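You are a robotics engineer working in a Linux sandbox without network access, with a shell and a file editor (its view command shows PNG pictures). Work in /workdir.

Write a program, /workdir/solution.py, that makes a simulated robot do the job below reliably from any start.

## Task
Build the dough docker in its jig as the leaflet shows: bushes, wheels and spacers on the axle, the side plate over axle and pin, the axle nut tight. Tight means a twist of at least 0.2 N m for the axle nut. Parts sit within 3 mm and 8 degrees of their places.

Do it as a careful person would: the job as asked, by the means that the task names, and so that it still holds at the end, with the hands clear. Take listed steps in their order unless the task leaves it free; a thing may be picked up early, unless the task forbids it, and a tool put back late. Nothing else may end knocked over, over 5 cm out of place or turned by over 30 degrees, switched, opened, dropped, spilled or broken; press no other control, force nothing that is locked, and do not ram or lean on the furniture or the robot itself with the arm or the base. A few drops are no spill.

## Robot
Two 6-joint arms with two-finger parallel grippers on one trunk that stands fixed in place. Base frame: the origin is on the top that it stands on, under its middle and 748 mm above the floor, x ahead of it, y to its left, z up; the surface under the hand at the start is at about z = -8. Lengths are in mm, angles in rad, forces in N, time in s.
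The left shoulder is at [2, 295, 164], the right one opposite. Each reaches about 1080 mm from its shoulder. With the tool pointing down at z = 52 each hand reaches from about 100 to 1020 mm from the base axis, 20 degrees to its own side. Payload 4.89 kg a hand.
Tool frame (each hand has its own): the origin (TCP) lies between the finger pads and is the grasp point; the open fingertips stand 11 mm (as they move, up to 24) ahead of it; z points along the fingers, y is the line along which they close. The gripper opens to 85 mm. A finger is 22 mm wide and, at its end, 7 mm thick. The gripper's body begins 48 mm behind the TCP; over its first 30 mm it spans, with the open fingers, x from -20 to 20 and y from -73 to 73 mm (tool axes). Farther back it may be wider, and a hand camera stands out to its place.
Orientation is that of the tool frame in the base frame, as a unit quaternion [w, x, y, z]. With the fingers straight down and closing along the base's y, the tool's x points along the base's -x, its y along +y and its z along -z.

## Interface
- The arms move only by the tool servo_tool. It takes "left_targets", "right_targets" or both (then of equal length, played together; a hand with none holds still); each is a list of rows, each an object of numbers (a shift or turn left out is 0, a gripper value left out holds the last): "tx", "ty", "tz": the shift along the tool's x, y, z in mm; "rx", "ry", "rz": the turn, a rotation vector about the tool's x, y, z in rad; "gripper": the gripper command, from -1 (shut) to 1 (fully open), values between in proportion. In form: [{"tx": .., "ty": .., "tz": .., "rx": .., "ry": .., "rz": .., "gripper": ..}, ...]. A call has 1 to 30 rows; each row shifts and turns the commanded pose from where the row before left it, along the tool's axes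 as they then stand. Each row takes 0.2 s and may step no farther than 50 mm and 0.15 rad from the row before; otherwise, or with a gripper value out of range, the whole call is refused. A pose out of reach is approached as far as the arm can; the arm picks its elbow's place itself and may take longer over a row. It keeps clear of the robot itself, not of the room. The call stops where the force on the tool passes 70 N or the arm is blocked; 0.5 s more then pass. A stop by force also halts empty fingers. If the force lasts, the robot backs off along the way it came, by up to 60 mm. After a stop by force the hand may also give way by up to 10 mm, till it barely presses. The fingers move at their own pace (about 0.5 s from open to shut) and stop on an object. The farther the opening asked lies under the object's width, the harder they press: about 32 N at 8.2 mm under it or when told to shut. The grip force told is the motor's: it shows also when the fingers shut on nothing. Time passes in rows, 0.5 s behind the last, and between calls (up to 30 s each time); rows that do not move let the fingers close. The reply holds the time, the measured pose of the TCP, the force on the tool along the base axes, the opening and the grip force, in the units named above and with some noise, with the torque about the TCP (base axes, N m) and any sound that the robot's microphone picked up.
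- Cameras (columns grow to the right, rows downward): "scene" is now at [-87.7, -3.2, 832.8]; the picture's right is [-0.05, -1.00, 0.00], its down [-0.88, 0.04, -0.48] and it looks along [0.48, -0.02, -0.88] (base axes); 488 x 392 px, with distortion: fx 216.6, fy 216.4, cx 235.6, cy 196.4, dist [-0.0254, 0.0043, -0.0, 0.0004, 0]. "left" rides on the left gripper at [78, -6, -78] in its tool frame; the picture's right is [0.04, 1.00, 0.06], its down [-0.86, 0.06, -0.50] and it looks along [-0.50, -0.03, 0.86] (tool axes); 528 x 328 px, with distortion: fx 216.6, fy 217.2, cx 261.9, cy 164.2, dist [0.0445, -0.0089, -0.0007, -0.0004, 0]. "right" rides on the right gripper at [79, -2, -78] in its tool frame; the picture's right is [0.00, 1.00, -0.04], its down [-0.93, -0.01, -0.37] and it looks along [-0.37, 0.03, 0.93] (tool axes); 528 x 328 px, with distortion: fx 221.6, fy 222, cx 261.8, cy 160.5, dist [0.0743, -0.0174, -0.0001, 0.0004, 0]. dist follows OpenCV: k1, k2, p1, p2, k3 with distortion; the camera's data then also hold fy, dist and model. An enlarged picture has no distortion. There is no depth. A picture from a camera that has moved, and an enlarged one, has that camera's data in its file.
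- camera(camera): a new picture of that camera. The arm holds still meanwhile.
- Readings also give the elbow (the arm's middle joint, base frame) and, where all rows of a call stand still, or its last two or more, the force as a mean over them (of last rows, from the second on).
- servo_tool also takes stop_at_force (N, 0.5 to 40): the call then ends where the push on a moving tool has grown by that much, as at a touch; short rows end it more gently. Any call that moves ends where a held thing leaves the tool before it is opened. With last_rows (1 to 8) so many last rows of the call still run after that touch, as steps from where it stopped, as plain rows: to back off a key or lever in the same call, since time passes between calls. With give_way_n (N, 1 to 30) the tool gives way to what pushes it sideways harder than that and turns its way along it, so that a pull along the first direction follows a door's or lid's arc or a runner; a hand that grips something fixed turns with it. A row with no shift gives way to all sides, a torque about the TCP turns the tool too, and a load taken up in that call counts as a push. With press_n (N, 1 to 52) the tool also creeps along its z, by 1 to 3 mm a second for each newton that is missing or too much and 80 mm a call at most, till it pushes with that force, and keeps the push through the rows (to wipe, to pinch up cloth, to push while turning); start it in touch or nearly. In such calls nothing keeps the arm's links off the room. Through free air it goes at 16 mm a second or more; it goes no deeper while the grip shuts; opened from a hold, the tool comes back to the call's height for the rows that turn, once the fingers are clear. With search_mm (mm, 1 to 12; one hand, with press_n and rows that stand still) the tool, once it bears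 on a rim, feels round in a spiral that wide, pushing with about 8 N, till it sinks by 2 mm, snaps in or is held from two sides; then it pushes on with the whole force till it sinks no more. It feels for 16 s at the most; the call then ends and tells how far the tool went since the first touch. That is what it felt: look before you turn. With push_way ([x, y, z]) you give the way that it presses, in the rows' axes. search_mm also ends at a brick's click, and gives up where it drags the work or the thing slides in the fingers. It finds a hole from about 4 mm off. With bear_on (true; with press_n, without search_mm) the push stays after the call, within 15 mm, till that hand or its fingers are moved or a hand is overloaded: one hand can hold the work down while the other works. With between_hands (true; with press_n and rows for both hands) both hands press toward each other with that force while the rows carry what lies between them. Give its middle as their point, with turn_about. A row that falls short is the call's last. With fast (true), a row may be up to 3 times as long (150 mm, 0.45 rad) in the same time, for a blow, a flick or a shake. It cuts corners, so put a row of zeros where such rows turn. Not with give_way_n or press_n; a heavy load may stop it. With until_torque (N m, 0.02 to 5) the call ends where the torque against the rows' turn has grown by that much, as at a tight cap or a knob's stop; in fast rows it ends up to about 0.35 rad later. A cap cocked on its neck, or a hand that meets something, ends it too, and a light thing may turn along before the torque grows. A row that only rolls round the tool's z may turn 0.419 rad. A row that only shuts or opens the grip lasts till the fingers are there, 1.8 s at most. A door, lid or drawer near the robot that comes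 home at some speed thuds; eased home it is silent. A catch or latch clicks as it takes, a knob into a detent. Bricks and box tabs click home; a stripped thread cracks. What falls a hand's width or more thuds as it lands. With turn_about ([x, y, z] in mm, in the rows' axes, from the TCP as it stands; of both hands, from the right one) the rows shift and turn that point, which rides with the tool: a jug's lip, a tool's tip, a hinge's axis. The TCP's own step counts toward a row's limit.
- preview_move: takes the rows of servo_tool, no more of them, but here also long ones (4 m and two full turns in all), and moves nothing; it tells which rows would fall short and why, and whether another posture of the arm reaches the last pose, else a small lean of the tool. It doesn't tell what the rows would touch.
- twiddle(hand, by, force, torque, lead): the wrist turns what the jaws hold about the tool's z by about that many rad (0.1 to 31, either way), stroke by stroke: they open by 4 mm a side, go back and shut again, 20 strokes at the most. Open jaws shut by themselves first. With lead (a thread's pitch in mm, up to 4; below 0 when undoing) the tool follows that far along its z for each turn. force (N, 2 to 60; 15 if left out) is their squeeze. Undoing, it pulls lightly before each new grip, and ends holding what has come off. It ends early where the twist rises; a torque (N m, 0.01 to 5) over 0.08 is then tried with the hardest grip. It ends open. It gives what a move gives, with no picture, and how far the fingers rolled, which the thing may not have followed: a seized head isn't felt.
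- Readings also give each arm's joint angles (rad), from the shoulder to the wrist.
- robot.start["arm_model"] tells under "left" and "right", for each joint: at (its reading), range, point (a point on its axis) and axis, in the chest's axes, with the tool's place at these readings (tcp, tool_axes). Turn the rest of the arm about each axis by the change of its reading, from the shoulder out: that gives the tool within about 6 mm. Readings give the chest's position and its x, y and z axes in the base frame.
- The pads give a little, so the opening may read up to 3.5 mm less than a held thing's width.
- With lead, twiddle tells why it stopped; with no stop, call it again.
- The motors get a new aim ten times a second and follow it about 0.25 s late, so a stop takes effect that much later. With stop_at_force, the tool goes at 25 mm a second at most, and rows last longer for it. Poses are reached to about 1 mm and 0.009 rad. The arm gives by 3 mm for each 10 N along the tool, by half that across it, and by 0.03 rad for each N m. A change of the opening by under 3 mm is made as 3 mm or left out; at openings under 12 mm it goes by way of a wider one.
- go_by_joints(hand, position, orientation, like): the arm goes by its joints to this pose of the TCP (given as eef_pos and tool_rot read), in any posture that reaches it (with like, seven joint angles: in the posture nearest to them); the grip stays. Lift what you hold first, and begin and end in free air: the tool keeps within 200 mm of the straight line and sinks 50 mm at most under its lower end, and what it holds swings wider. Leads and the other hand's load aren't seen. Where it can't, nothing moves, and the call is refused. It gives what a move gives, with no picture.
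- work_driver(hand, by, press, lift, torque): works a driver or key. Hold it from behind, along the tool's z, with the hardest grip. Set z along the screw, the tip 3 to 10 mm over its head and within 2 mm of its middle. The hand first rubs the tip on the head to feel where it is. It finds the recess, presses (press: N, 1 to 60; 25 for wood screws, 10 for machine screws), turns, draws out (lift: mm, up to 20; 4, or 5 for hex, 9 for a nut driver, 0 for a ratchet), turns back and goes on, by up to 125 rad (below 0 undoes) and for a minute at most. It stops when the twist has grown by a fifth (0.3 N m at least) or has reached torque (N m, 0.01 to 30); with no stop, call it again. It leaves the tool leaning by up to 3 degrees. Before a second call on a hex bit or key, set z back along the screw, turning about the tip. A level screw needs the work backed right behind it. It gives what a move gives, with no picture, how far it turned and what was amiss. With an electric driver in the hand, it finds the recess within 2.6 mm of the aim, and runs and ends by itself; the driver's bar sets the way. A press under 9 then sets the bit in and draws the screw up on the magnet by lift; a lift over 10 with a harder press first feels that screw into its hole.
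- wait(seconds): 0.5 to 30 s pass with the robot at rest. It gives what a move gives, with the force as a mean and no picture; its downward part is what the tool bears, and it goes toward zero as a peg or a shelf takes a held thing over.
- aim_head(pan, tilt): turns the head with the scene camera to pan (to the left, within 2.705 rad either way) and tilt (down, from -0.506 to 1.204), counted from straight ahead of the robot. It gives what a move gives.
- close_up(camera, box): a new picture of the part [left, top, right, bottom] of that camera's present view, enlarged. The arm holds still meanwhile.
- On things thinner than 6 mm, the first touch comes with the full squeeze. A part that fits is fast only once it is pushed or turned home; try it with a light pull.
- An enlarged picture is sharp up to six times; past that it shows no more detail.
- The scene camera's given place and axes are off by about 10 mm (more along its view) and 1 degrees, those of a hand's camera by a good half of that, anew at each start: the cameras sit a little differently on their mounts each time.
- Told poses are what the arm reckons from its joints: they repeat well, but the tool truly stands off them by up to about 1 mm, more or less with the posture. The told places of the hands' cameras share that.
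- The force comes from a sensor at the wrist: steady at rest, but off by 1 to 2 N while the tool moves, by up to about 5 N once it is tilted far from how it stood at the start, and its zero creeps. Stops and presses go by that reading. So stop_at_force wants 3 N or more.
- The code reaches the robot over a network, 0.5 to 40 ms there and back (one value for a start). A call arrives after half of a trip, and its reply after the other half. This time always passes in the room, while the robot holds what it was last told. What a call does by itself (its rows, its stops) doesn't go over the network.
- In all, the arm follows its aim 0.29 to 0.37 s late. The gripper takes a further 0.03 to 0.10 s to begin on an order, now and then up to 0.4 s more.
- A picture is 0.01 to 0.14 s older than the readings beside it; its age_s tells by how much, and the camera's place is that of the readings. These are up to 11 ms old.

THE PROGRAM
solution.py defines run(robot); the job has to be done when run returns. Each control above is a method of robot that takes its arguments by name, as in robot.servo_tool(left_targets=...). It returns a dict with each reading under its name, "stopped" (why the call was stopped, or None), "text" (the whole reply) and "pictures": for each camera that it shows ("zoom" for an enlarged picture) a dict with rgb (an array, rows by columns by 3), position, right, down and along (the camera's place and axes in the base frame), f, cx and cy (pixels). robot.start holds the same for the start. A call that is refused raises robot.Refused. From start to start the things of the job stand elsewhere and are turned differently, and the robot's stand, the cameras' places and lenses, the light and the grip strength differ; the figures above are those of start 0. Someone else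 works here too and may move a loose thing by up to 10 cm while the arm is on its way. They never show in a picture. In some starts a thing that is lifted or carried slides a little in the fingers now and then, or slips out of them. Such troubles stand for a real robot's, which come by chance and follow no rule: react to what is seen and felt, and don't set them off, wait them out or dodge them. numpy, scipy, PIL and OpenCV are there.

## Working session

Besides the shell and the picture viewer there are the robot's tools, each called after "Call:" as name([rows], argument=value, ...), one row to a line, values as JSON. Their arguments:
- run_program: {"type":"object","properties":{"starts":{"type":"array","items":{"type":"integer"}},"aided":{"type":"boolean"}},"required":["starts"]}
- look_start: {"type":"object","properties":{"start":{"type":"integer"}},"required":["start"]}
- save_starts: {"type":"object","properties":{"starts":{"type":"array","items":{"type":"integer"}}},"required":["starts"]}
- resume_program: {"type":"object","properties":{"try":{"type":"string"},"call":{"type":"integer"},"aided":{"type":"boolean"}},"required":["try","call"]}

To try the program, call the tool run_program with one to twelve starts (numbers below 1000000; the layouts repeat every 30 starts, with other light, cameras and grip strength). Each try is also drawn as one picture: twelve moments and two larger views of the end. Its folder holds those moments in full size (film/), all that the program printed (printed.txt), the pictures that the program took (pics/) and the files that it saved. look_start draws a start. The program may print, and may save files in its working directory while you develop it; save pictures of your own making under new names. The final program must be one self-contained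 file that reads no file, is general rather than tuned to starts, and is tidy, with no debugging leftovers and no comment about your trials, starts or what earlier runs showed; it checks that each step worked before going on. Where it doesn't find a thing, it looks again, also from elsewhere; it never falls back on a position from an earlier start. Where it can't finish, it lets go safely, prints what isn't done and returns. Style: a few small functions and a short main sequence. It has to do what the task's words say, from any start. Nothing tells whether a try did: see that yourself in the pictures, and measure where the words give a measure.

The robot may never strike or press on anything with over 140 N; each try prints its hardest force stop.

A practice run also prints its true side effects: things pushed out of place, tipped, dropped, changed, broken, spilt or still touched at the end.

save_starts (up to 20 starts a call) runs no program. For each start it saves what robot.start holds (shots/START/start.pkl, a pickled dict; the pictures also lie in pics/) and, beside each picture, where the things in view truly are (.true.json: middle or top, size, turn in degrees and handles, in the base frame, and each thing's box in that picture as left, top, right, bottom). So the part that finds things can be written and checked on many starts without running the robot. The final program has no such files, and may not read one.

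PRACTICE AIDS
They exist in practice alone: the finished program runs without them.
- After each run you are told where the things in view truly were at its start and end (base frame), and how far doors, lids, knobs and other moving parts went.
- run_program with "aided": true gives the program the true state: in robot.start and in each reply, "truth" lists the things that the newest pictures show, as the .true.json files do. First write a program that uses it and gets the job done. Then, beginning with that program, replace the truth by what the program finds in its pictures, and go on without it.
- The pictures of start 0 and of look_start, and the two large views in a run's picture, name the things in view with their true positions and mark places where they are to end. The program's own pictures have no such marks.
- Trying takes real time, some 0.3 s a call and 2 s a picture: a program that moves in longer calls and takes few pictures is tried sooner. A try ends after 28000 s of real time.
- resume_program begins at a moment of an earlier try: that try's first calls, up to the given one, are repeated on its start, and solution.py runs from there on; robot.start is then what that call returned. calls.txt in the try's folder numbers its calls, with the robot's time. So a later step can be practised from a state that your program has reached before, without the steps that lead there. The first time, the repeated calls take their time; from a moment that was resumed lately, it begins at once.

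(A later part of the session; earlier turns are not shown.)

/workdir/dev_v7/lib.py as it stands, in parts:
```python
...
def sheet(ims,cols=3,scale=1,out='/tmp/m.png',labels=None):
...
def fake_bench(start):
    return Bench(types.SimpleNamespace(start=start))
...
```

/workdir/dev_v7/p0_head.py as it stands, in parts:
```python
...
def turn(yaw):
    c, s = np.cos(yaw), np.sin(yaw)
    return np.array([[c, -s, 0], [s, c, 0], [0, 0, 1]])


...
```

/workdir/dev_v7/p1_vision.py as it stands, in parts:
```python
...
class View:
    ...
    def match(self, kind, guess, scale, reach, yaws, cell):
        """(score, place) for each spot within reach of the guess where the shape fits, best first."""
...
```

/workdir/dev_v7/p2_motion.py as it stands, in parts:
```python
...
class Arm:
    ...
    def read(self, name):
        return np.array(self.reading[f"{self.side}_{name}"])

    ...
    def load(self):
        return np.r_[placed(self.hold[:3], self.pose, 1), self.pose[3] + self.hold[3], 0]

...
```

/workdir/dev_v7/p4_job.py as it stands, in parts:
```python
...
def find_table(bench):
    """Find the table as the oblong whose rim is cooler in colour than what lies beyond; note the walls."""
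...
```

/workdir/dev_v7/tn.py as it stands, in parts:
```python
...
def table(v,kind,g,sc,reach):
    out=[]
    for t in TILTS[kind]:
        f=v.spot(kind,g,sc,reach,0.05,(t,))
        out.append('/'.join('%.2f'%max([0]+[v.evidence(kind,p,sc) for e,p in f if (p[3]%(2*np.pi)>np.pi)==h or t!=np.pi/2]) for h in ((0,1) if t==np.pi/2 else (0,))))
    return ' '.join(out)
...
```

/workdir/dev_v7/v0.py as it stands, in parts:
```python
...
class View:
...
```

Call:
run_program(starts=[47352,48463,49574,50685,51796,52907,54018,55129,56240,57351,58462,59573])

```text
start 47352: the program ran to its end; ended at 167 s after 101 calls; force stops 0; side effects: none; picture: runs/037_start47352/film.png
truly, at the start (base frame, mm): pin wheel middle [239.0, 368.0, 1.0], turned 12.0 degrees; spacer ring middle [497.0, -57.0, -1.0], turned 32.0 degrees; pin wheel middle [228.0, -71.0, 1.0], turned 32.0 degrees; pin wheel middle [337.0, 345.0, 1.0], turned -172.0 degrees; spacer ring middle [163.0, 42.0, -1.0], turned 102.0 degrees; pin wheel middle [62.0, 259.0, 1.0], turned -57.0 degrees; spacer ring middle [319.0, -96.0, -1.0], turned 52.0 degrees; pin wheel middle [277.0, 24.0, 1.0], turned -120.0 degrees; end bush middle [406.0, 89.0, -1.0], turned 150.0 degrees; side plate middle [412.0, -102.0, -4.0], turned -107.0 degrees; axle nut middle [135.0, -181.0, 1.0], turned -73.0 degrees; leaflet middle [514.0, 353.0, 125.0], turned -78.0 degrees; docker frame middle [290.0, 162.0, 79.0], turned -75.0 degrees; wooden rest middle [421.0, 10.0, 2.0], turned -82.0 degrees
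truly, at the end (base frame, mm): end bush middle [106.0, 204.0, -1.0], turned 85.0 degrees; pin wheel middle [239.0, 368.0, 1.0], turned 12.0 degrees; spacer ring middle [497.0, -57.0, -1.0], turned 32.0 degrees; pin wheel middle [228.0, -71.0, 1.0], turned 32.0 degrees; pin wheel middle [337.0, 345.0, 1.0], turned -172.0 degrees; spacer ring middle [163.0, 42.0, -1.0], turned 102.0 degrees; pin wheel middle [62.0, 259.0, 1.0], turned -57.0 degrees; spacer ring middle [319.0, -96.0, -1.0], turned 52.0 degrees; pin wheel middle [277.0, 24.0, 1.0], turned -120.0 degrees; end bush middle [406.0, 89.0, -1.0], turned 150.0 degrees; side plate middle [412.0, -102.0, -4.0], turned -107.0 degrees; axle nut middle [135.0, -181.0, 1.0], turned -73.0 degrees; leaflet middle [514.0, 353.0, 125.0], turned -78.0 degrees
Stopped: the leaflet is not to be seen. Not fitted: bush, wheel, spacer, wheel, spacer, wheel, spacer, wheel, spacer, wheel, bush, plate, nut.

start 48463: the program ran to its end; ended at 1108 s after 597 calls; force stops 0; side effects: none; picture: runs/037_start48463/film.png
truly, at the start (base frame, mm): pin wheel middle [315.0, 262.0, 5.0], turned -83.0 degrees; spacer ring middle [403.0, -202.0, 3.0], turned -5.0 degrees; pin wheel middle [422.0, -36.0, 5.0], turned -119.0 degrees; spacer ring middle [468.0, 127.0, 3.0], turned -66.0 degrees; pin wheel middle [232.0, 308.0, 5.0], turned 114.0 degrees; spacer ring middle [414.0, -154.0, 3.0], turned 24.0 degrees; pin wheel middle [434.0, 340.0, 5.0], turned 48.0 degrees; spacer ring middle [320.0, 166.0, 3.0], turned 35.0 degrees; pin wheel middle [101.0, -188.0, 5.0], turned 112.0 degrees; side plate middle [209.0, -170.0, 0.0], turned 159.0 degrees; axle nut middle [203.0, 414.0, 5.0], turned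 -5.0 degrees; leaflet middle [616.0, -28.0, 141.0], turned -106.0 degrees; docker frame middle [367.0, 62.0, 87.0], turned -105.0 degrees; wooden rest middle [342.0, -117.0, 5.0], turned -127.0 degrees
truly, at the end (base frame, mm): end bush middle [285.0, 84.0, 139.0], turned -17.0 degrees; pin wheel middle [285.0, 84.0, 58.0], turned -83.0 degrees; pin wheel middle [285.0, 84.0, 81.0], turned 153.0 degrees; spacer ring middle [285.0, 84.0, 92.0], turned -13.0 degrees; pin wheel middle [285.0, 84.0, 127.0], turned 81.0 degrees; pin wheel middle [285.0, 84.0, 35.0], turned 14.0 degrees; pin wheel middle [285.0, 84.0, 104.0], turned 98.0 degrees; side plate middle [310.0, 78.0, 148.0], turned 164.0 degrees; axle nut middle [285.0, 84.0, 158.0], turned -63.0 degrees
step 1: the bush slipped out of the fingers

start 49574: the program ran to its end; ended at 1066 s after 560 calls; force stops 0; side effects: none; picture: runs/037_start49574/film.png
truly, at the start (base frame, mm): pin wheel middle [95.0, 49.0, 0.0], turned -161.0 degrees; spacer ring middle [402.0, -4.0, -2.0], turned -104.0 degrees; pin wheel middle [133.0, 239.0, 0.0], turned -112.0 degrees; spacer ring middle [272.0, -50.0, -2.0], turned -29.0 degrees; pin wheel middle [129.0, 122.0, 0.0], turned 155.0 degrees; spacer ring middle [197.0, -118.0, -2.0], turned 121.0 degrees; spacer ring middle [313.0, -185.0, -2.0], turned -48.0 degrees; pin wheel middle [276.0, 275.0, 0.0], turned -141.0 degrees; side plate middle [364.0, -210.0, -4.0], turned 92.0 degrees; axle nut middle [189.0, -176.0, 1.0], turned 18.0 degrees; leaflet middle [575.0, 203.0, 124.0], turned -82.0 degrees; wooden rest middle [365.0, -84.0, 0.0], turned -114.0 degrees; docker frame middle [303.0, 80.0, 83.0], turned -79.0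 degrees
truly, at the end (base frame, mm): pin wheel middle [219.0, 64.0, 77.0], turned 178.0 degrees; pin wheel middle [219.0, 64.0, 100.0], turned -89.0 degrees; pin wheel middle [219.0, 64.0, 123.0], turned -107.0 degrees; pin wheel middle [219.0, 65.0, 53.0], turned 93.0 degrees; end bush middle [219.0, 64.0, 135.0], turned -64.0 degrees; side plate middle [244.0, 69.0, 144.0], turned 11.0 degrees; axle nut middle [219.0, 65.0, 154.0], turned -32.0 degrees; leaflet middle [575.0, 203.0, 124.0], turned -82.0 degrees
step 6: the fingers missed the wheel
step 12: the plate slipped out of the fingers

start 50685: the program ran to its end; ended at 928 s after 503 calls; force stops 0; side effects: none; picture: runs/037_start50685/film.png
truly, at the start (base frame, mm): 
truly, at the end (base frame, mm): pin wheel middle [290.0, 1.0, 33.0], turned -178.0 degrees; pin wheel middle [290.0, 1.0, 79.0], turned -33.0 degrees; pin wheel middle [290.0, 1.0, 102.0], turned -51.0 degrees; pin wheel middle [290.0, 1.0, 56.0], turned -88.0 degrees; pin wheel middle [290.0, 1.0, 126.0], turned -141.0 degrees; end bush middle [291.0, 1.0, 138.0], turned 88.0 degrees; side plate middle [316.0, 7.0, 147.0], turned 12.0 degrees; axle nut middle [291.0, 1.0, 157.0], turned -34.0 degrees; leaflet middle [642.0, 135.0, 120.0], turned -80.0 degrees
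step 2: the fingers missed the wheel
step 10: the wheel has slid in the fingers

start 51796: the program ran to its end; ended at 2396 s after 1095 calls; force stops 0; side effects: none; picture: runs/037_start51796/film.png
truly, at the start (base frame, mm): end bush middle [535.0, -208.0, -2.0], turned -154.0 degrees; pin wheel middle [424.0, -166.0, 0.0], turned 155.0 degrees; spacer ring middle [298.0, -254.0, -2.0], turned 98.0 degrees; pin wheel middle [323.0, 183.0, 0.0], turned 26.0 degrees; spacer ring middle [174.0, -116.0, -2.0], turned 106.0 degrees; pin wheel middle [257.0, 320.0, 0.0], turned -172.0 degrees; spacer ring middle [178.0, 84.0, -2.0], turned 160.0 degrees; pin wheel middle [167.0, -3.0, 0.0], turned -1.0 degrees; spacer ring middle [306.0, -17.0, -2.0], turned 150.0 degrees; pin wheel middle [228.0, 165.0, 0.0], turned -120.0 degrees; end bush middle [505.0, -132.0, -2.0], turned -74.0 degrees; side plate middle [269.0, 319.0, 9.0], turned 131.0 degrees; leaflet middle [578.0, 149.0, 126.0], turned -78.0 degrees; wooden rest middle [444.0, -30.0, 0.0], turned -63.0 degrees; docker frame middle [356.0, 72.0, 82.0], turned -77.0 degrees
truly, at the end (base frame, mm): pin wheel middle [273.0, 53.0, 76.0], turned 148.0 degrees; pin wheel middle [273.0, 53.0, 30.0], turned 42.0 degrees; pin wheel middle [273.0, 53.0, 123.0], turned 42.0 degrees; pin wheel middle [273.0, 53.0, 100.0], turned -13.0 degrees; pin wheel middle [273.0, 53.0, 53.0], turned -84.0 degrees; end bush middle [273.0, 53.0, 135.0], turned -60.0 degrees; side plate middle [298.0, 58.0, 144.0], turned -167.0 degrees; axle nut middle [273.0, 53.0, 153.0], turned 36.0 degrees; leaflet middle [578.0, 149.0, 126.0], turned -78.0 degrees
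step 1: the fingers missed the bush
step 10: the wheel is not where it was seen
step 10: the wheel is not where it was seen
step 10: the wheel is not where it was seen

start 52907: the program ran to its end; ended at 1070 s after 583 calls; force stops 0; side effects: none; picture: runs/037_start52907/film.png
truly, at the start (base frame, mm): 
truly, at the end (base frame, mm): pin wheel middle [172.0, -55.0, 126.0], turned 50.0 degrees; pin wheel middle [172.0, -55.0, 102.0], turned -39.0 degrees; end bush middle [171.0, -55.0, 137.0], turned 42.0 degrees; side plate middle [196.0, -60.0, 146.0], turned -13.0 degrees; axle nut middle [172.0, -55.0, 156.0], turned -147.0 degrees; leaflet middle [524.0, -129.0, 131.0], turned -105.0 degrees
step 7: the fingers missed the spacer

start 54018: the program ran to its end; ended at 929 s after 510 calls; force stops 0; side effects: none; picture: runs/037_start54018/film.png
truly, at the start (base frame, mm): end bush middle [356.0, -104.0, 2.0], turned -126.0 degrees; pin wheel middle [414.0, -247.0, 4.0], turned -21.0 degrees; spacer ring middle [320.0, -20.0, 2.0], turned -126.0 degrees; pin wheel middle [90.0, 283.0, 4.0], turned 67.0 degrees; spacer ring middle [452.0, -184.0, 2.0], turned -105.0 degrees; pin wheel middle [170.0, -22.0, 4.0], turned -67.0 degrees; spacer ring middle [334.0, -70.0, 2.0], turned -98.0 degrees; pin wheel middle [236.0, 243.0, 4.0], turned 37.0 degrees; spacer ring middle [361.0, -325.0, 2.0], turned -66.0 degrees; pin wheel middle [320.0, 138.0, 4.0], turned -72.0 degrees; end bush middle [438.0, -326.0, 2.0], turned 107.0 degrees; side plate middle [260.0, -217.0, 0.0], turned -25.0 degrees; axle nut middle [166.0, 119.0, 5.0], turned -117.0 degrees; docker frame middle [375.0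, 52.0, 87.0], turned -81.0 degrees; leaflet middle [643.0, -15.0, 132.0], turned -80.0 degrees; wooden rest middle [437.0, -44.0, 4.0], turned -139.0 degrees
truly, at the end (base frame, mm): end bush middle [292.0, 38.0, 140.0], turned -112.0 degrees; pin wheel middle [291.0, 38.0, 35.0], turned -37.0 degrees; pin wheel middle [291.0, 38.0, 128.0], turned 73.0 degrees; pin wheel middle [291.0, 38.0, 58.0], turned -12.0 degrees; pin wheel middle [291.0, 38.0, 105.0], turned 54.0 degrees; pin wheel middle [292.0, 37.0, 81.0], turned 0.0 degrees; side plate middle [316.0, 42.0, 149.0], turned 9.0 degrees; axle nut middle [291.0, 38.0, 159.0], turned -27.0 degrees

start 55129: the program ran to its end; ended at 755 s after 431 calls; force stops 0; side effects: none; picture: runs/037_start55129/film.png
truly, at the start (base frame, mm): end bush middle [334.0, 65.0, 2.0], turned 142.0 degrees; pin wheel middle [329.0, -293.0, 4.0], turned 1.0 degrees; spacer ring middle [388.0, -233.0, 2.0], turned -13.0 degrees; pin wheel middle [344.0, -132.0, 4.0], turned -136.0 degrees; pin wheel middle [392.0, 199.0, 4.0], turned 9.0 degrees; pin wheel middle [463.0, 97.0, 4.0], turned -76.0 degrees; spacer ring middle [495.0, -155.0, 2.0], turned -53.0 degrees; pin wheel middle [214.0, 245.0, 4.0], turned -130.0 degrees; end bush middle [535.0, -255.0, 2.0], turned -37.0 degrees; side plate middle [286.0, 153.0, 0.0], turned 4.0 degrees; axle nut middle [253.0, -189.0, 4.0], turned -26.0 degrees; leaflet middle [628.0, 117.0, 124.0], turned -84.0 degrees; docker frame middle [353.0, -17.0, 84.0], turned -79.0 degrees; wooden rest middle [419.0, -108.0, 4.0], turned -78.0 degrees
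truly, at the end (base frame, mm): end bush middle [272.0, -34.0, 135.0], turned -152.0 degrees; pin wheel middle [272.0, -34.0, 78.0], turned -141.0 degrees; pin wheel middle [272.0, -34.0, 56.0], turned 18.0 degrees; pin wheel middle [272.0, -34.0, 101.0], turned 22.0 degrees; spacer ring middle [272.0, -33.0, 67.0], turned -40.0 degrees; pin wheel middle [272.0, -34.0, 124.0], turned -138.0 degrees; end bush middle [272.0, -34.0, 22.0], turned -23.0 degrees; side plate middle [297.0, -29.0, 144.0], turned 12.0 degrees; axle nut middle [272.0, -34.0, 153.0], turned 94.0 degrees; leaflet middle [628.0, 117.0, 124.0], turned -84.0 degrees

start 56240: the program ran to its end; ended at 2262 s after 1183 calls; force stops 0; side effects: none; picture: runs/037_start56240/film.png
truly, at the start (base frame, mm): pin wheel middle [312.0, 407.0, 1.0], turned 107.0 degrees; spacer ring middle [177.0, 121.0, -1.0], turned -99.0 degrees; pin wheel middle [129.0, 80.0, 1.0], turned 34.0 degrees; spacer ring middle [373.0, -71.0, -1.0], turned 94.0 degrees; pin wheel middle [292.0, 119.0, 1.0], turned 131.0 degrees; spacer ring middle [496.0, -289.0, -1.0], turned 124.0 degrees; pin wheel middle [432.0, 154.0, 1.0], turned 137.0 degrees; spacer ring middle [244.0, -282.0, -1.0], turned 124.0 degrees; pin wheel middle [638.0, -200.0, 1.0], turned 35.0 degrees; side plate middle [274.0, 245.0, 7.0], turned 96.0 degrees; axle nut middle [271.0, -126.0, 2.0], turned -13.0 degrees; leaflet middle [629.0, 90.0, 129.0], turned -84.0 degrees; docker frame middle [365.0, 13.0, 84.0], turned -80.0 degrees; wooden rest middle [464.0, -185.0, 1.0], turned -49.0 degrees
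truly, at the end (base frame, mm): end bush middle [282.0, -3.0, 136.0], turned 136.0 degrees; pin wheel middle [282.0, -3.0, 125.0], turned 110.0 degrees; pin wheel middle [282.0, -3.0, 78.0], turned 36.0 degrees; pin wheel middle [282.0, -2.0, 55.0], turned 166.0 degrees; spacer ring middle [282.0, -2.0, 43.0], turned 134.0 degrees; pin wheel middle [282.0, -3.0, 31.0], turned 146.0 degrees; pin wheel middle [282.0, -2.0, 101.0], turned -88.0 degrees; side plate middle [306.0, 2.0, 145.0], turned -170.0 degrees; axle nut middle [282.0, -2.0, 155.0], turned 45.0 degrees
step 11: the bush is not where it was seen
step 11: the bush is not where it was seen
step 11: the bush is not where it was seen
step 13: the nut slipped out of the fingers

start 57351: the program ran to its end; ended at 1024 s after 566 calls; force stops 0; side effects: none; picture: runs/037_start57351/film.png
truly, at the start (base frame, mm): pin wheel middle [404.0, 14.0, 6.0], turned -114.0 degrees; spacer ring middle [312.0, -226.0, 4.0], turned -165.0 degrees; pin wheel middle [162.0, 209.0, 6.0], turned -92.0 degrees; spacer ring middle [171.0, -218.0, 4.0], turned 117.0 degrees; pin wheel middle [325.0, 119.0, 6.0], turned -86.0 degrees; pin wheel middle [427.0, 191.0, 6.0], turned 50.0 degrees; spacer ring middle [325.0, -455.0, 4.0], turned -117.0 degrees; pin wheel middle [472.0, -346.0, 6.0], turned -99.0 degrees; axle nut middle [291.0, 233.0, 7.0], turned -150.0 degrees; leaflet middle [663.0, -206.0, 125.0], turned -90.0 degrees; docker frame middle [373.0, -117.0, 90.0], turned -95.0 degrees; wooden rest middle [414.0, -262.0, 6.0], turned -64.0 degrees
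truly, at the end (base frame, mm): pin wheel middle [287.0, -108.0, 108.0], turned -105.0 degrees; spacer ring middle [287.0, -108.0, 72.0], turned -171.0 degrees; pin wheel middle [287.0, -108.0, 132.0], turned -123.0 degrees; pin wheel middle [286.0, -108.0, 84.0], turned -85.0 degrees; pin wheel middle [286.0, -109.0, 61.0], turned 40.0 degrees; pin wheel middle [286.0, -109.0, 37.0], turned -93.0 degrees; end bush middle [286.0, -108.0, 144.0], turned -171.0 degrees; side plate middle [312.0, -110.0, 153.0], turned 174.0 degrees; axle nut middle [287.0, -108.0, 163.0], turned -145.0 degrees; leaflet middle [663.0, -206.0, 125.0], turned -90.0 degrees; wooden rest middle [414.0, -262.0, 6.0], turned -64.0 degrees; docker frame middle [373.0, -117.0, 90.0], turned -95.0 degrees

start 58462: the program ran to its end; ended at 935 s after 513 calls; force stops 0; side effects: none; picture: runs/037_start58462/film.png
truly, at the start (base frame, mm): end bush middle [323.0, -138.0, 2.0], turned 179.0 degrees; pin wheel middle [200.0, -67.0, 3.0], turned 40.0 degrees; spacer ring middle [233.0, 311.0, 2.0], turned 104.0 degrees; pin wheel middle [410.0, 266.0, 3.0], turned -11.0 degrees; spacer ring middle [254.0, -280.0, 2.0], turned 70.0 degrees; pin wheel middle [524.0, 181.0, 3.0], turned -93.0 degrees; spacer ring middle [310.0, -239.0, 2.0], turned -27.0 degrees; pin wheel middle [305.0, 244.0, 3.0], turned -103.0 degrees; spacer ring middle [367.0, 171.0, 2.0], turned 19.0 degrees; pin wheel middle [331.0, -34.0, 3.0], turned -75.0 degrees; side plate middle [396.0, -174.0, -1.0], turned 41.0 degrees; axle nut middle [451.0, -100.0, 4.0], turned 166.0 degrees; docker frame middle [371.0, 58.0, 82.0], turned -101.0 degrees; leaflet middle [654.0, -24.0,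 127.0], turned -100.0 degrees; wooden rest middle [382.0, -107.0, 4.0], turned -101.0 degrees
truly, at the end (base frame, mm): end bush middle [291.0, 74.0, 132.0], turned 149.0 degrees; pin wheel middle [291.0, 75.0, 98.0], turned 35.0 degrees; pin wheel middle [291.0, 75.0, 32.0], turned -22.0 degrees; pin wheel middle [291.0, 74.0, 76.0], turned -128.0 degrees; pin wheel middle [291.0, 75.0, 54.0], turned -110.0 degrees; pin wheel middle [291.0, 74.0, 121.0], turned 159.0 degrees; side plate middle [315.0, 69.0, 141.0], turned -11.0 degrees; axle nut middle [291.0, 74.0, 150.0], turned 174.0 degrees
step 9: the spacer is not where it was seen

start 59573: the program ran to its end; ended at 2603 s after 1148 calls; force stops 0; side effects: none; picture: runs/037_start59573/film.png
truly, at the start (base frame, mm): end bush middle [320.0, -361.0, 0.0], turned 4.0 degrees; pin wheel middle [376.0, 257.0, 2.0], turned -8.0 degrees; spacer ring middle [468.0, -147.0, 0.0], turned 49.0 degrees; pin wheel middle [125.0, 25.0, 2.0], turned -158.0 degrees; spacer ring middle [349.0, -188.0, 0.0], turned 54.0 degrees; pin wheel middle [271.0, -76.0, 2.0], turned 89.0 degrees; spacer ring middle [362.0, -282.0, 0.0], turned 157.0 degrees; pin wheel middle [168.0, -273.0, 2.0], turned -137.0 degrees; spacer ring middle [295.0, 131.0, 0.0], turned -2.0 degrees; pin wheel middle [216.0, 324.0, 2.0], turned -38.0 degrees; end bush middle [434.0, -233.0, 0.0], turned -58.0 degrees; side plate middle [140.0, 5.0, 8.0], turned -94.0 degrees; axle nut middle [407.0, 167.0, 2.0], turned -109.0 degrees; leaflet middle [615.0, 21.0, 138.0], turned -88.0 degrees; wooden rest middle [389.0, -80.0, 1.0], turned -108.0 degrees; docker frame middle [358.0, 32.0, 85.0], turned -89.0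 degrees
truly, at the end (base frame, mm): pin wheel middle [273.0, 31.0, 32.0], turned -10.0 degrees; spacer ring middle [273.0, 31.0, 90.0], turned 46.0 degrees; pin wheel middle [273.0, 31.0, 126.0], turned 28.0 degrees; pin wheel middle [273.0, 31.0, 55.0], turned 46.0 degrees; pin wheel middle [273.0, 31.0, 102.0], turned -134.0 degrees; pin wheel middle [273.0, 31.0, 79.0], turned -50.0 degrees; end bush middle [273.0, 31.0, 137.0], turned -43.0 degrees; side plate middle [299.0, 31.0, 146.0], turned -179.0 degrees; axle nut middle [273.0, 31.0, 156.0], turned 158.0 degrees
step 8: the wheel is not where it was seen
step 8: the wheel has slid in the fingers
step 10: the wheel is not where it was seen
step 10: the fingers missed the plate
```

```bash
cd /workdir/runs/037_start47352; ls pics | head -30; cat calls.txt | cut -c1-140 | head -30; cat ../../dev/lib.py; cat ../../dev/leafs.py
```

```text
000_left.json
000_left.png
000_right.json
000_right.png
000_scene.json
000_scene.png
001_zoom.json
001_zoom.png
006_zoom.json
006_zoom.png
007_zoom.json
007_zoom.png
012_zoom.json
012_zoom.png
016_zoom.json
016_zoom.png
017_zoom.json
017_zoom.png
020_zoom.json
020_zoom.png
021_zoom.json
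021_zoom.png
024_zoom.json
024_zoom.png
025_zoom.json
025_zoom.png
029_zoom.json
029_zoom.png
030_zoom.json
030_zoom.png
1 0.0 s close_up
2 0.8 s preview_move
3 2.2 s servo_tool
4 2.2 s preview_move
5 4.3 s servo_tool
6 4.3 s close_up
7 9.3 s close_up
8 9.9 s preview_move
9 12.7 s servo_tool
10 13.6 s servo_tool
11 13.6 s close_up
12 13.8 s preview_move
13 14.8 s servo_tool
14 14.8 s close_up
15 14.9 s close_up
16 15.0 s preview_move
17 17.8 s servo_tool
18 17.8 s close_up
19 17.9 s close_up
20 17.9 s preview_move
21 19.5 s servo_tool
22 19.5 s close_up
23 19.6 s close_up
24 19.6 s preview_move
25 24.7 s servo_tool
26 24.7 s close_up
27 24.8 s close_up
28 24.8 s preview_move
29 26.3 s servo_tool
30 26.3 s close_up
import sys,glob,pickle,time,os
src=''.join(open(f'/workdir/dev/{f}.py').read() for f in ('p0_head','p1_vision','p2_motion','p3_bench','p4_job'))
exec(compile(src,'sol','exec'))
np.set_printoptions(precision=2,suppress=True,linewidth=170)
from PIL import Image,ImageDraw
def load5():
    D={}
    for f in sorted(glob.glob('/workdir/runs/00[78]*/d5.pkl')):
        D[int(f.split('start')[1].split('/')[0])]=pickle.load(open(f,'rb'))
    return dict(sorted(D.items()))
def sheet(ims,cols=3,scale=1,out='/tmp/m.png',labels=None):
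    ims=[Image.fromarray(np.uint8(i)) for i in ims]
    W=max(i.width for i in ims);H=max(i.height for i in ims)
    m=Image.new('RGB',(W*cols,H*((len(ims)+cols-1)//cols))); d=ImageDraw.Draw(m)
    for i,im in enumerate(ims):
        m.paste(im,((i%cols)*W,(i//cols)*H))
        if labels: d.text(((i%cols)*W+3,(i//cols)*H+3),str(labels[i]),fill=(255,255,0))
    if scale!=1: m=m.resize((int(m.width*scale),int(m.height*scale)),Image.LANCZOS)
    m.save(out)
def draw(im,v,kind,place,scale,col=(0,255,0)):
    for s in v.project(placed(edges(kind,place,scale,v.eye),place,scale)):
        if np.abs(s).max()<5000: cv2.line(im,tuple(np.int32(s[0]*16)),tuple(np.int32(s[1]*16)),col,1,cv2.LINE_AA,4)
import types
def fake_bench(start):
    return Bench(types.SimpleNamespace(start=start))
def setpose(arm,pose):
    arm.reading={arm.side+'_eef_pos':np.array(pose[:3],float),arm.side+'_tool_rot':np.roll(Rotation.from_matrix(tool_axes(pose)).as_quat(),1),arm.side+'_finger_gap':85,arm.side+'_grasp_force':0}
exec(open('/workdir/dev/tv.py').read())
seen={};
for f in sorted(glob.glob('/workdir/runs/0[23]*/dbg.pkl')):
    n=int(f.split('start')[1].split('/')[0])
    if n in seen: continue
    d=pickle.load(open(f,'rb'))
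    if not d['sights']: continue
    place,sc=d['fix']['leaflet']; C=placed([(58,212,267),(58,-212,267),(-97,-212,3),(-97,212,3)],place,sc)
    P=[p for p in d['pics'] if p['cam']=='scene']; k=[p['call'] for p in d['pics'] if p['cam']=='right'][0]
    p=[p for p in P if p['call']>k][1]; v=Lite(p,d['scene'])
    W,H=210,150
    M=cv2.getPerspectiveTransform(np.float32(v.project(C)),np.float32([[0,0],[W,0],[W,H],[0,H]]))
    im=cv2.warpPerspective(v.rgb,M,(W,H),flags=cv2.INTER_CUBIC).astype(float)
    bg=cv2.GaussianBlur(cv2.dilate(im,np.ones((11,11))),(0,0),3)
    seen[n]=np.clip(im/bg*255,0,255)
K=sorted(seen); sheet([seen[k] for k in K],7,1,labels=K); print(len(K))
```

View /workdir/runs/037_start47352/film.png

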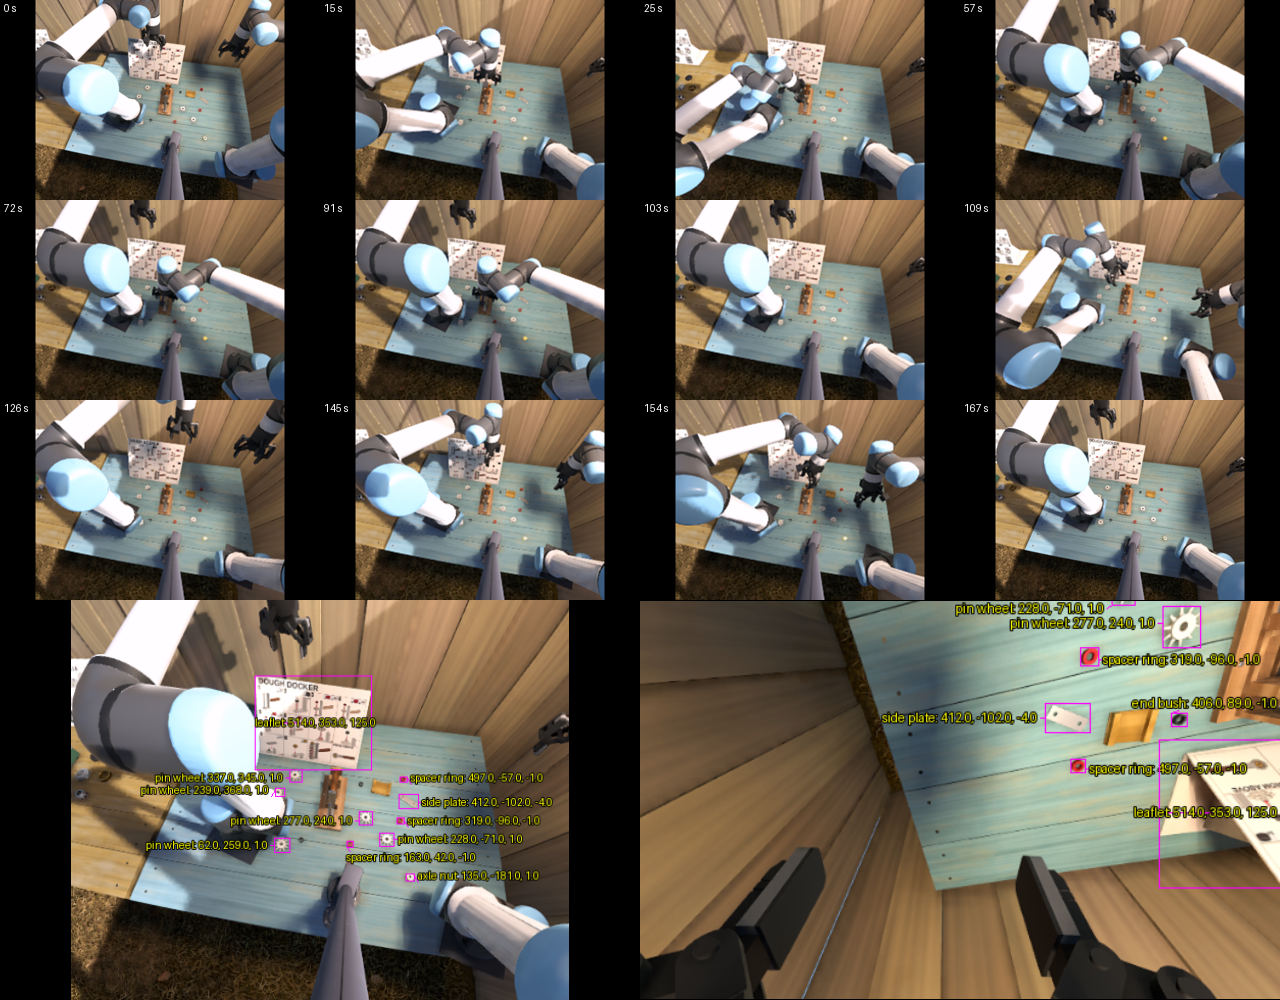

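```bash
cd /workdir; cat dev/tv.py; cat runs/037_start47352/pics/006_zoom.json | head -c 600; echo; grep close_up runs/037_start47352/calls.txt | tail -10; cat > dev/lf.py <<'E'
exec(open('/workdir/dev/lib.py').read())
import json
def pic(f):
    j=json.load(open(f+'.json')); j={k:(np.array(v) if isinstance(v,list) else v) for k,v in j.items()}
    j['rgb']=np.array(Image.open(f+'.png').convert('RGB')); return j
if __name__=='__main__':
  d='/workdir/runs/037_start47352/pics/'
  F=sorted(glob.glob(d+'*_zoom.png'))
  for f in [F[1]]+F[-7:]:
    view=View(pic(f[:-4]),np.zeros(6)); found=[]
    for scale, y in itertools.product(np.arange(0.86, 1.15, 0.02), range(-200, 401, 100)):
        place = np.array([620, y, -5, 0, 0])
        for reach, sway, cell in ((150, 0.5, 10), (40, 0.1, 7), (25, 0.05, 4)):
            score, place = view.match("leaflet", place, scale, reach, place[3] + np.linspace(-sway, sway, 13), cell)[0]
        found.append((score, place, scale,y))
    print(f[-12:],max([e for e in found if e[3]<=200], key=lambda e: e[0]),max(found, key=lambda e: e[0]))
  sheet([pic(f[:-4])['rgb'] for f in [F[1]]+F[-8:]],3,0.7)
E
python3 dev/lf.py
```

```text
exec(open('/workdir/dev/lib.py').read())
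def views(d):
    for p in d['pics']:
        yield p,(d['scene'] if p['cam']=='scene' else d['arms'][p['cam']][2])
class Lite(View):
    def __init__(self,picture,mount):
        self.rgb, self.mount, self.picture = picture["rgb"], mount, picture
        self.axes = np.array([picture["right"], picture["down"], picture["along"]])
        self.focal, self.middle = picture["f"], np.array([picture["cx"], picture["cy"]])
def crop(v,pt,mm=45,n=160,im=None):
    c=v.project(np.array(pt[:3],float)); r=mm*v.focal/np.linalg.norm(pt[:3]-v.eye)
    M=np.float32([[n/2/r,0,n/2-c[0]*n/2/r],[0,n/2/r,n/2-c[1]*n/2/r]])
    return cv2.warpAffine(v.rgb if im is None else im,M,(n,n),flags=cv2.INTER_CUBIC)
{"position": [-97.5, 28.2, 829.5], "right": [0.4106, -0.9118, 0.0], "down": [-0.8196, -0.369, -0.4383], "along": [0.3996, 0.1799, -0.8988], "f": 374.0, "cx": 70.8, "cy": 305.4, "age_s": 0.046}
61 71.8 s close_up
62 71.9 s close_up
66 95.5 s close_up
67 97.6 s close_up
72 109.3 s close_up
77 120.8 s close_up
82 131.9 s close_up
87 139.7 s close_up
92 148.9 s close_up
97 159.4 s close_up
006_zoom.png (np.float32(0.5516861), array([517.  , 361.  ,  -5.  ,   0.22,   0.  ]), np.float64(0.9800000000000001), 200) (np.float32(0.5552139), array([518.  , 361.  ,  -5.  ,   0.23,   0.  ]), np.float64(0.9800000000000001), 400)
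075_zoom.png (np.float32(0.55158794), array([517.  , 357.  ,  -5.  ,   0.22,   0.  ]), np.float64(0.9800000000000001), 200) (np.float32(0.55158794), array([517.  , 357.  ,  -5.  ,   0.22,   0.  ]), np.float64(0.9800000000000001), 200)
083_zoom.png (np.float32(0.48279503), array([480.  , -67.  ,  -5.  ,   0.27,   0.  ]), np.float64(0.9400000000000001), -200) (np.float32(0.48279503), array([480.  , -67.  ,  -5.  ,   0.27,   0.  ]), np.float64(0.9400000000000001), -200)
089_zoom.png (np.float32(0.54015905), array([523.  , 353.  ,  -5.  ,   0.21,   0.  ]), np.float64(0.9600000000000001), 200) (np.float32(0.5579973), array([517.  , 361.  ,  -5.  ,   0.22,   0.  ]), np.float64(0.9800000000000001), 400)
095_zoom.png (np.float32(0.4551499), array([520.  , 357.  ,  -5.  ,   0.23,   0.  ]), np.float64(0.9600000000000001), 200) (np.float32(0.48346686), array([520.  , 360.  ,  -5.  ,   0.22,   0.  ]), np.float64(0.9800000000000001), 300)
101_zoom.png (np.float32(0.41005898), array([494.  , -56.  ,  -5.  ,   0.28,   0.  ]), np.float64(0.9), -100) (np.float32(0.41005898), array([494.  , -56.  ,  -5.  ,   0.28,   0.  ]), np.float64(0.9), -100)
107_zoom.png (np.float32(0.3376653), array([ 707.  , -343.  ,   -5.  ,    0.58,    0.  ]), np.float64(1.06), -200) (np.float32(0.3376653), array([ 707.  , -343.  ,   -5.  ,    0.58,    0.  ]), np.float64(1.06), -200)
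113_zoom.png (np.float32(0.5522378), array([517.  , 357.  ,  -5.  ,   0.22,   0.  ]), np.float64(0.9800000000000001), 200) (np.float32(0.55322593), array([517.  , 361.  ,  -5.  ,   0.22,   0.  ]), np.float64(0.9800000000000001), 300)
```

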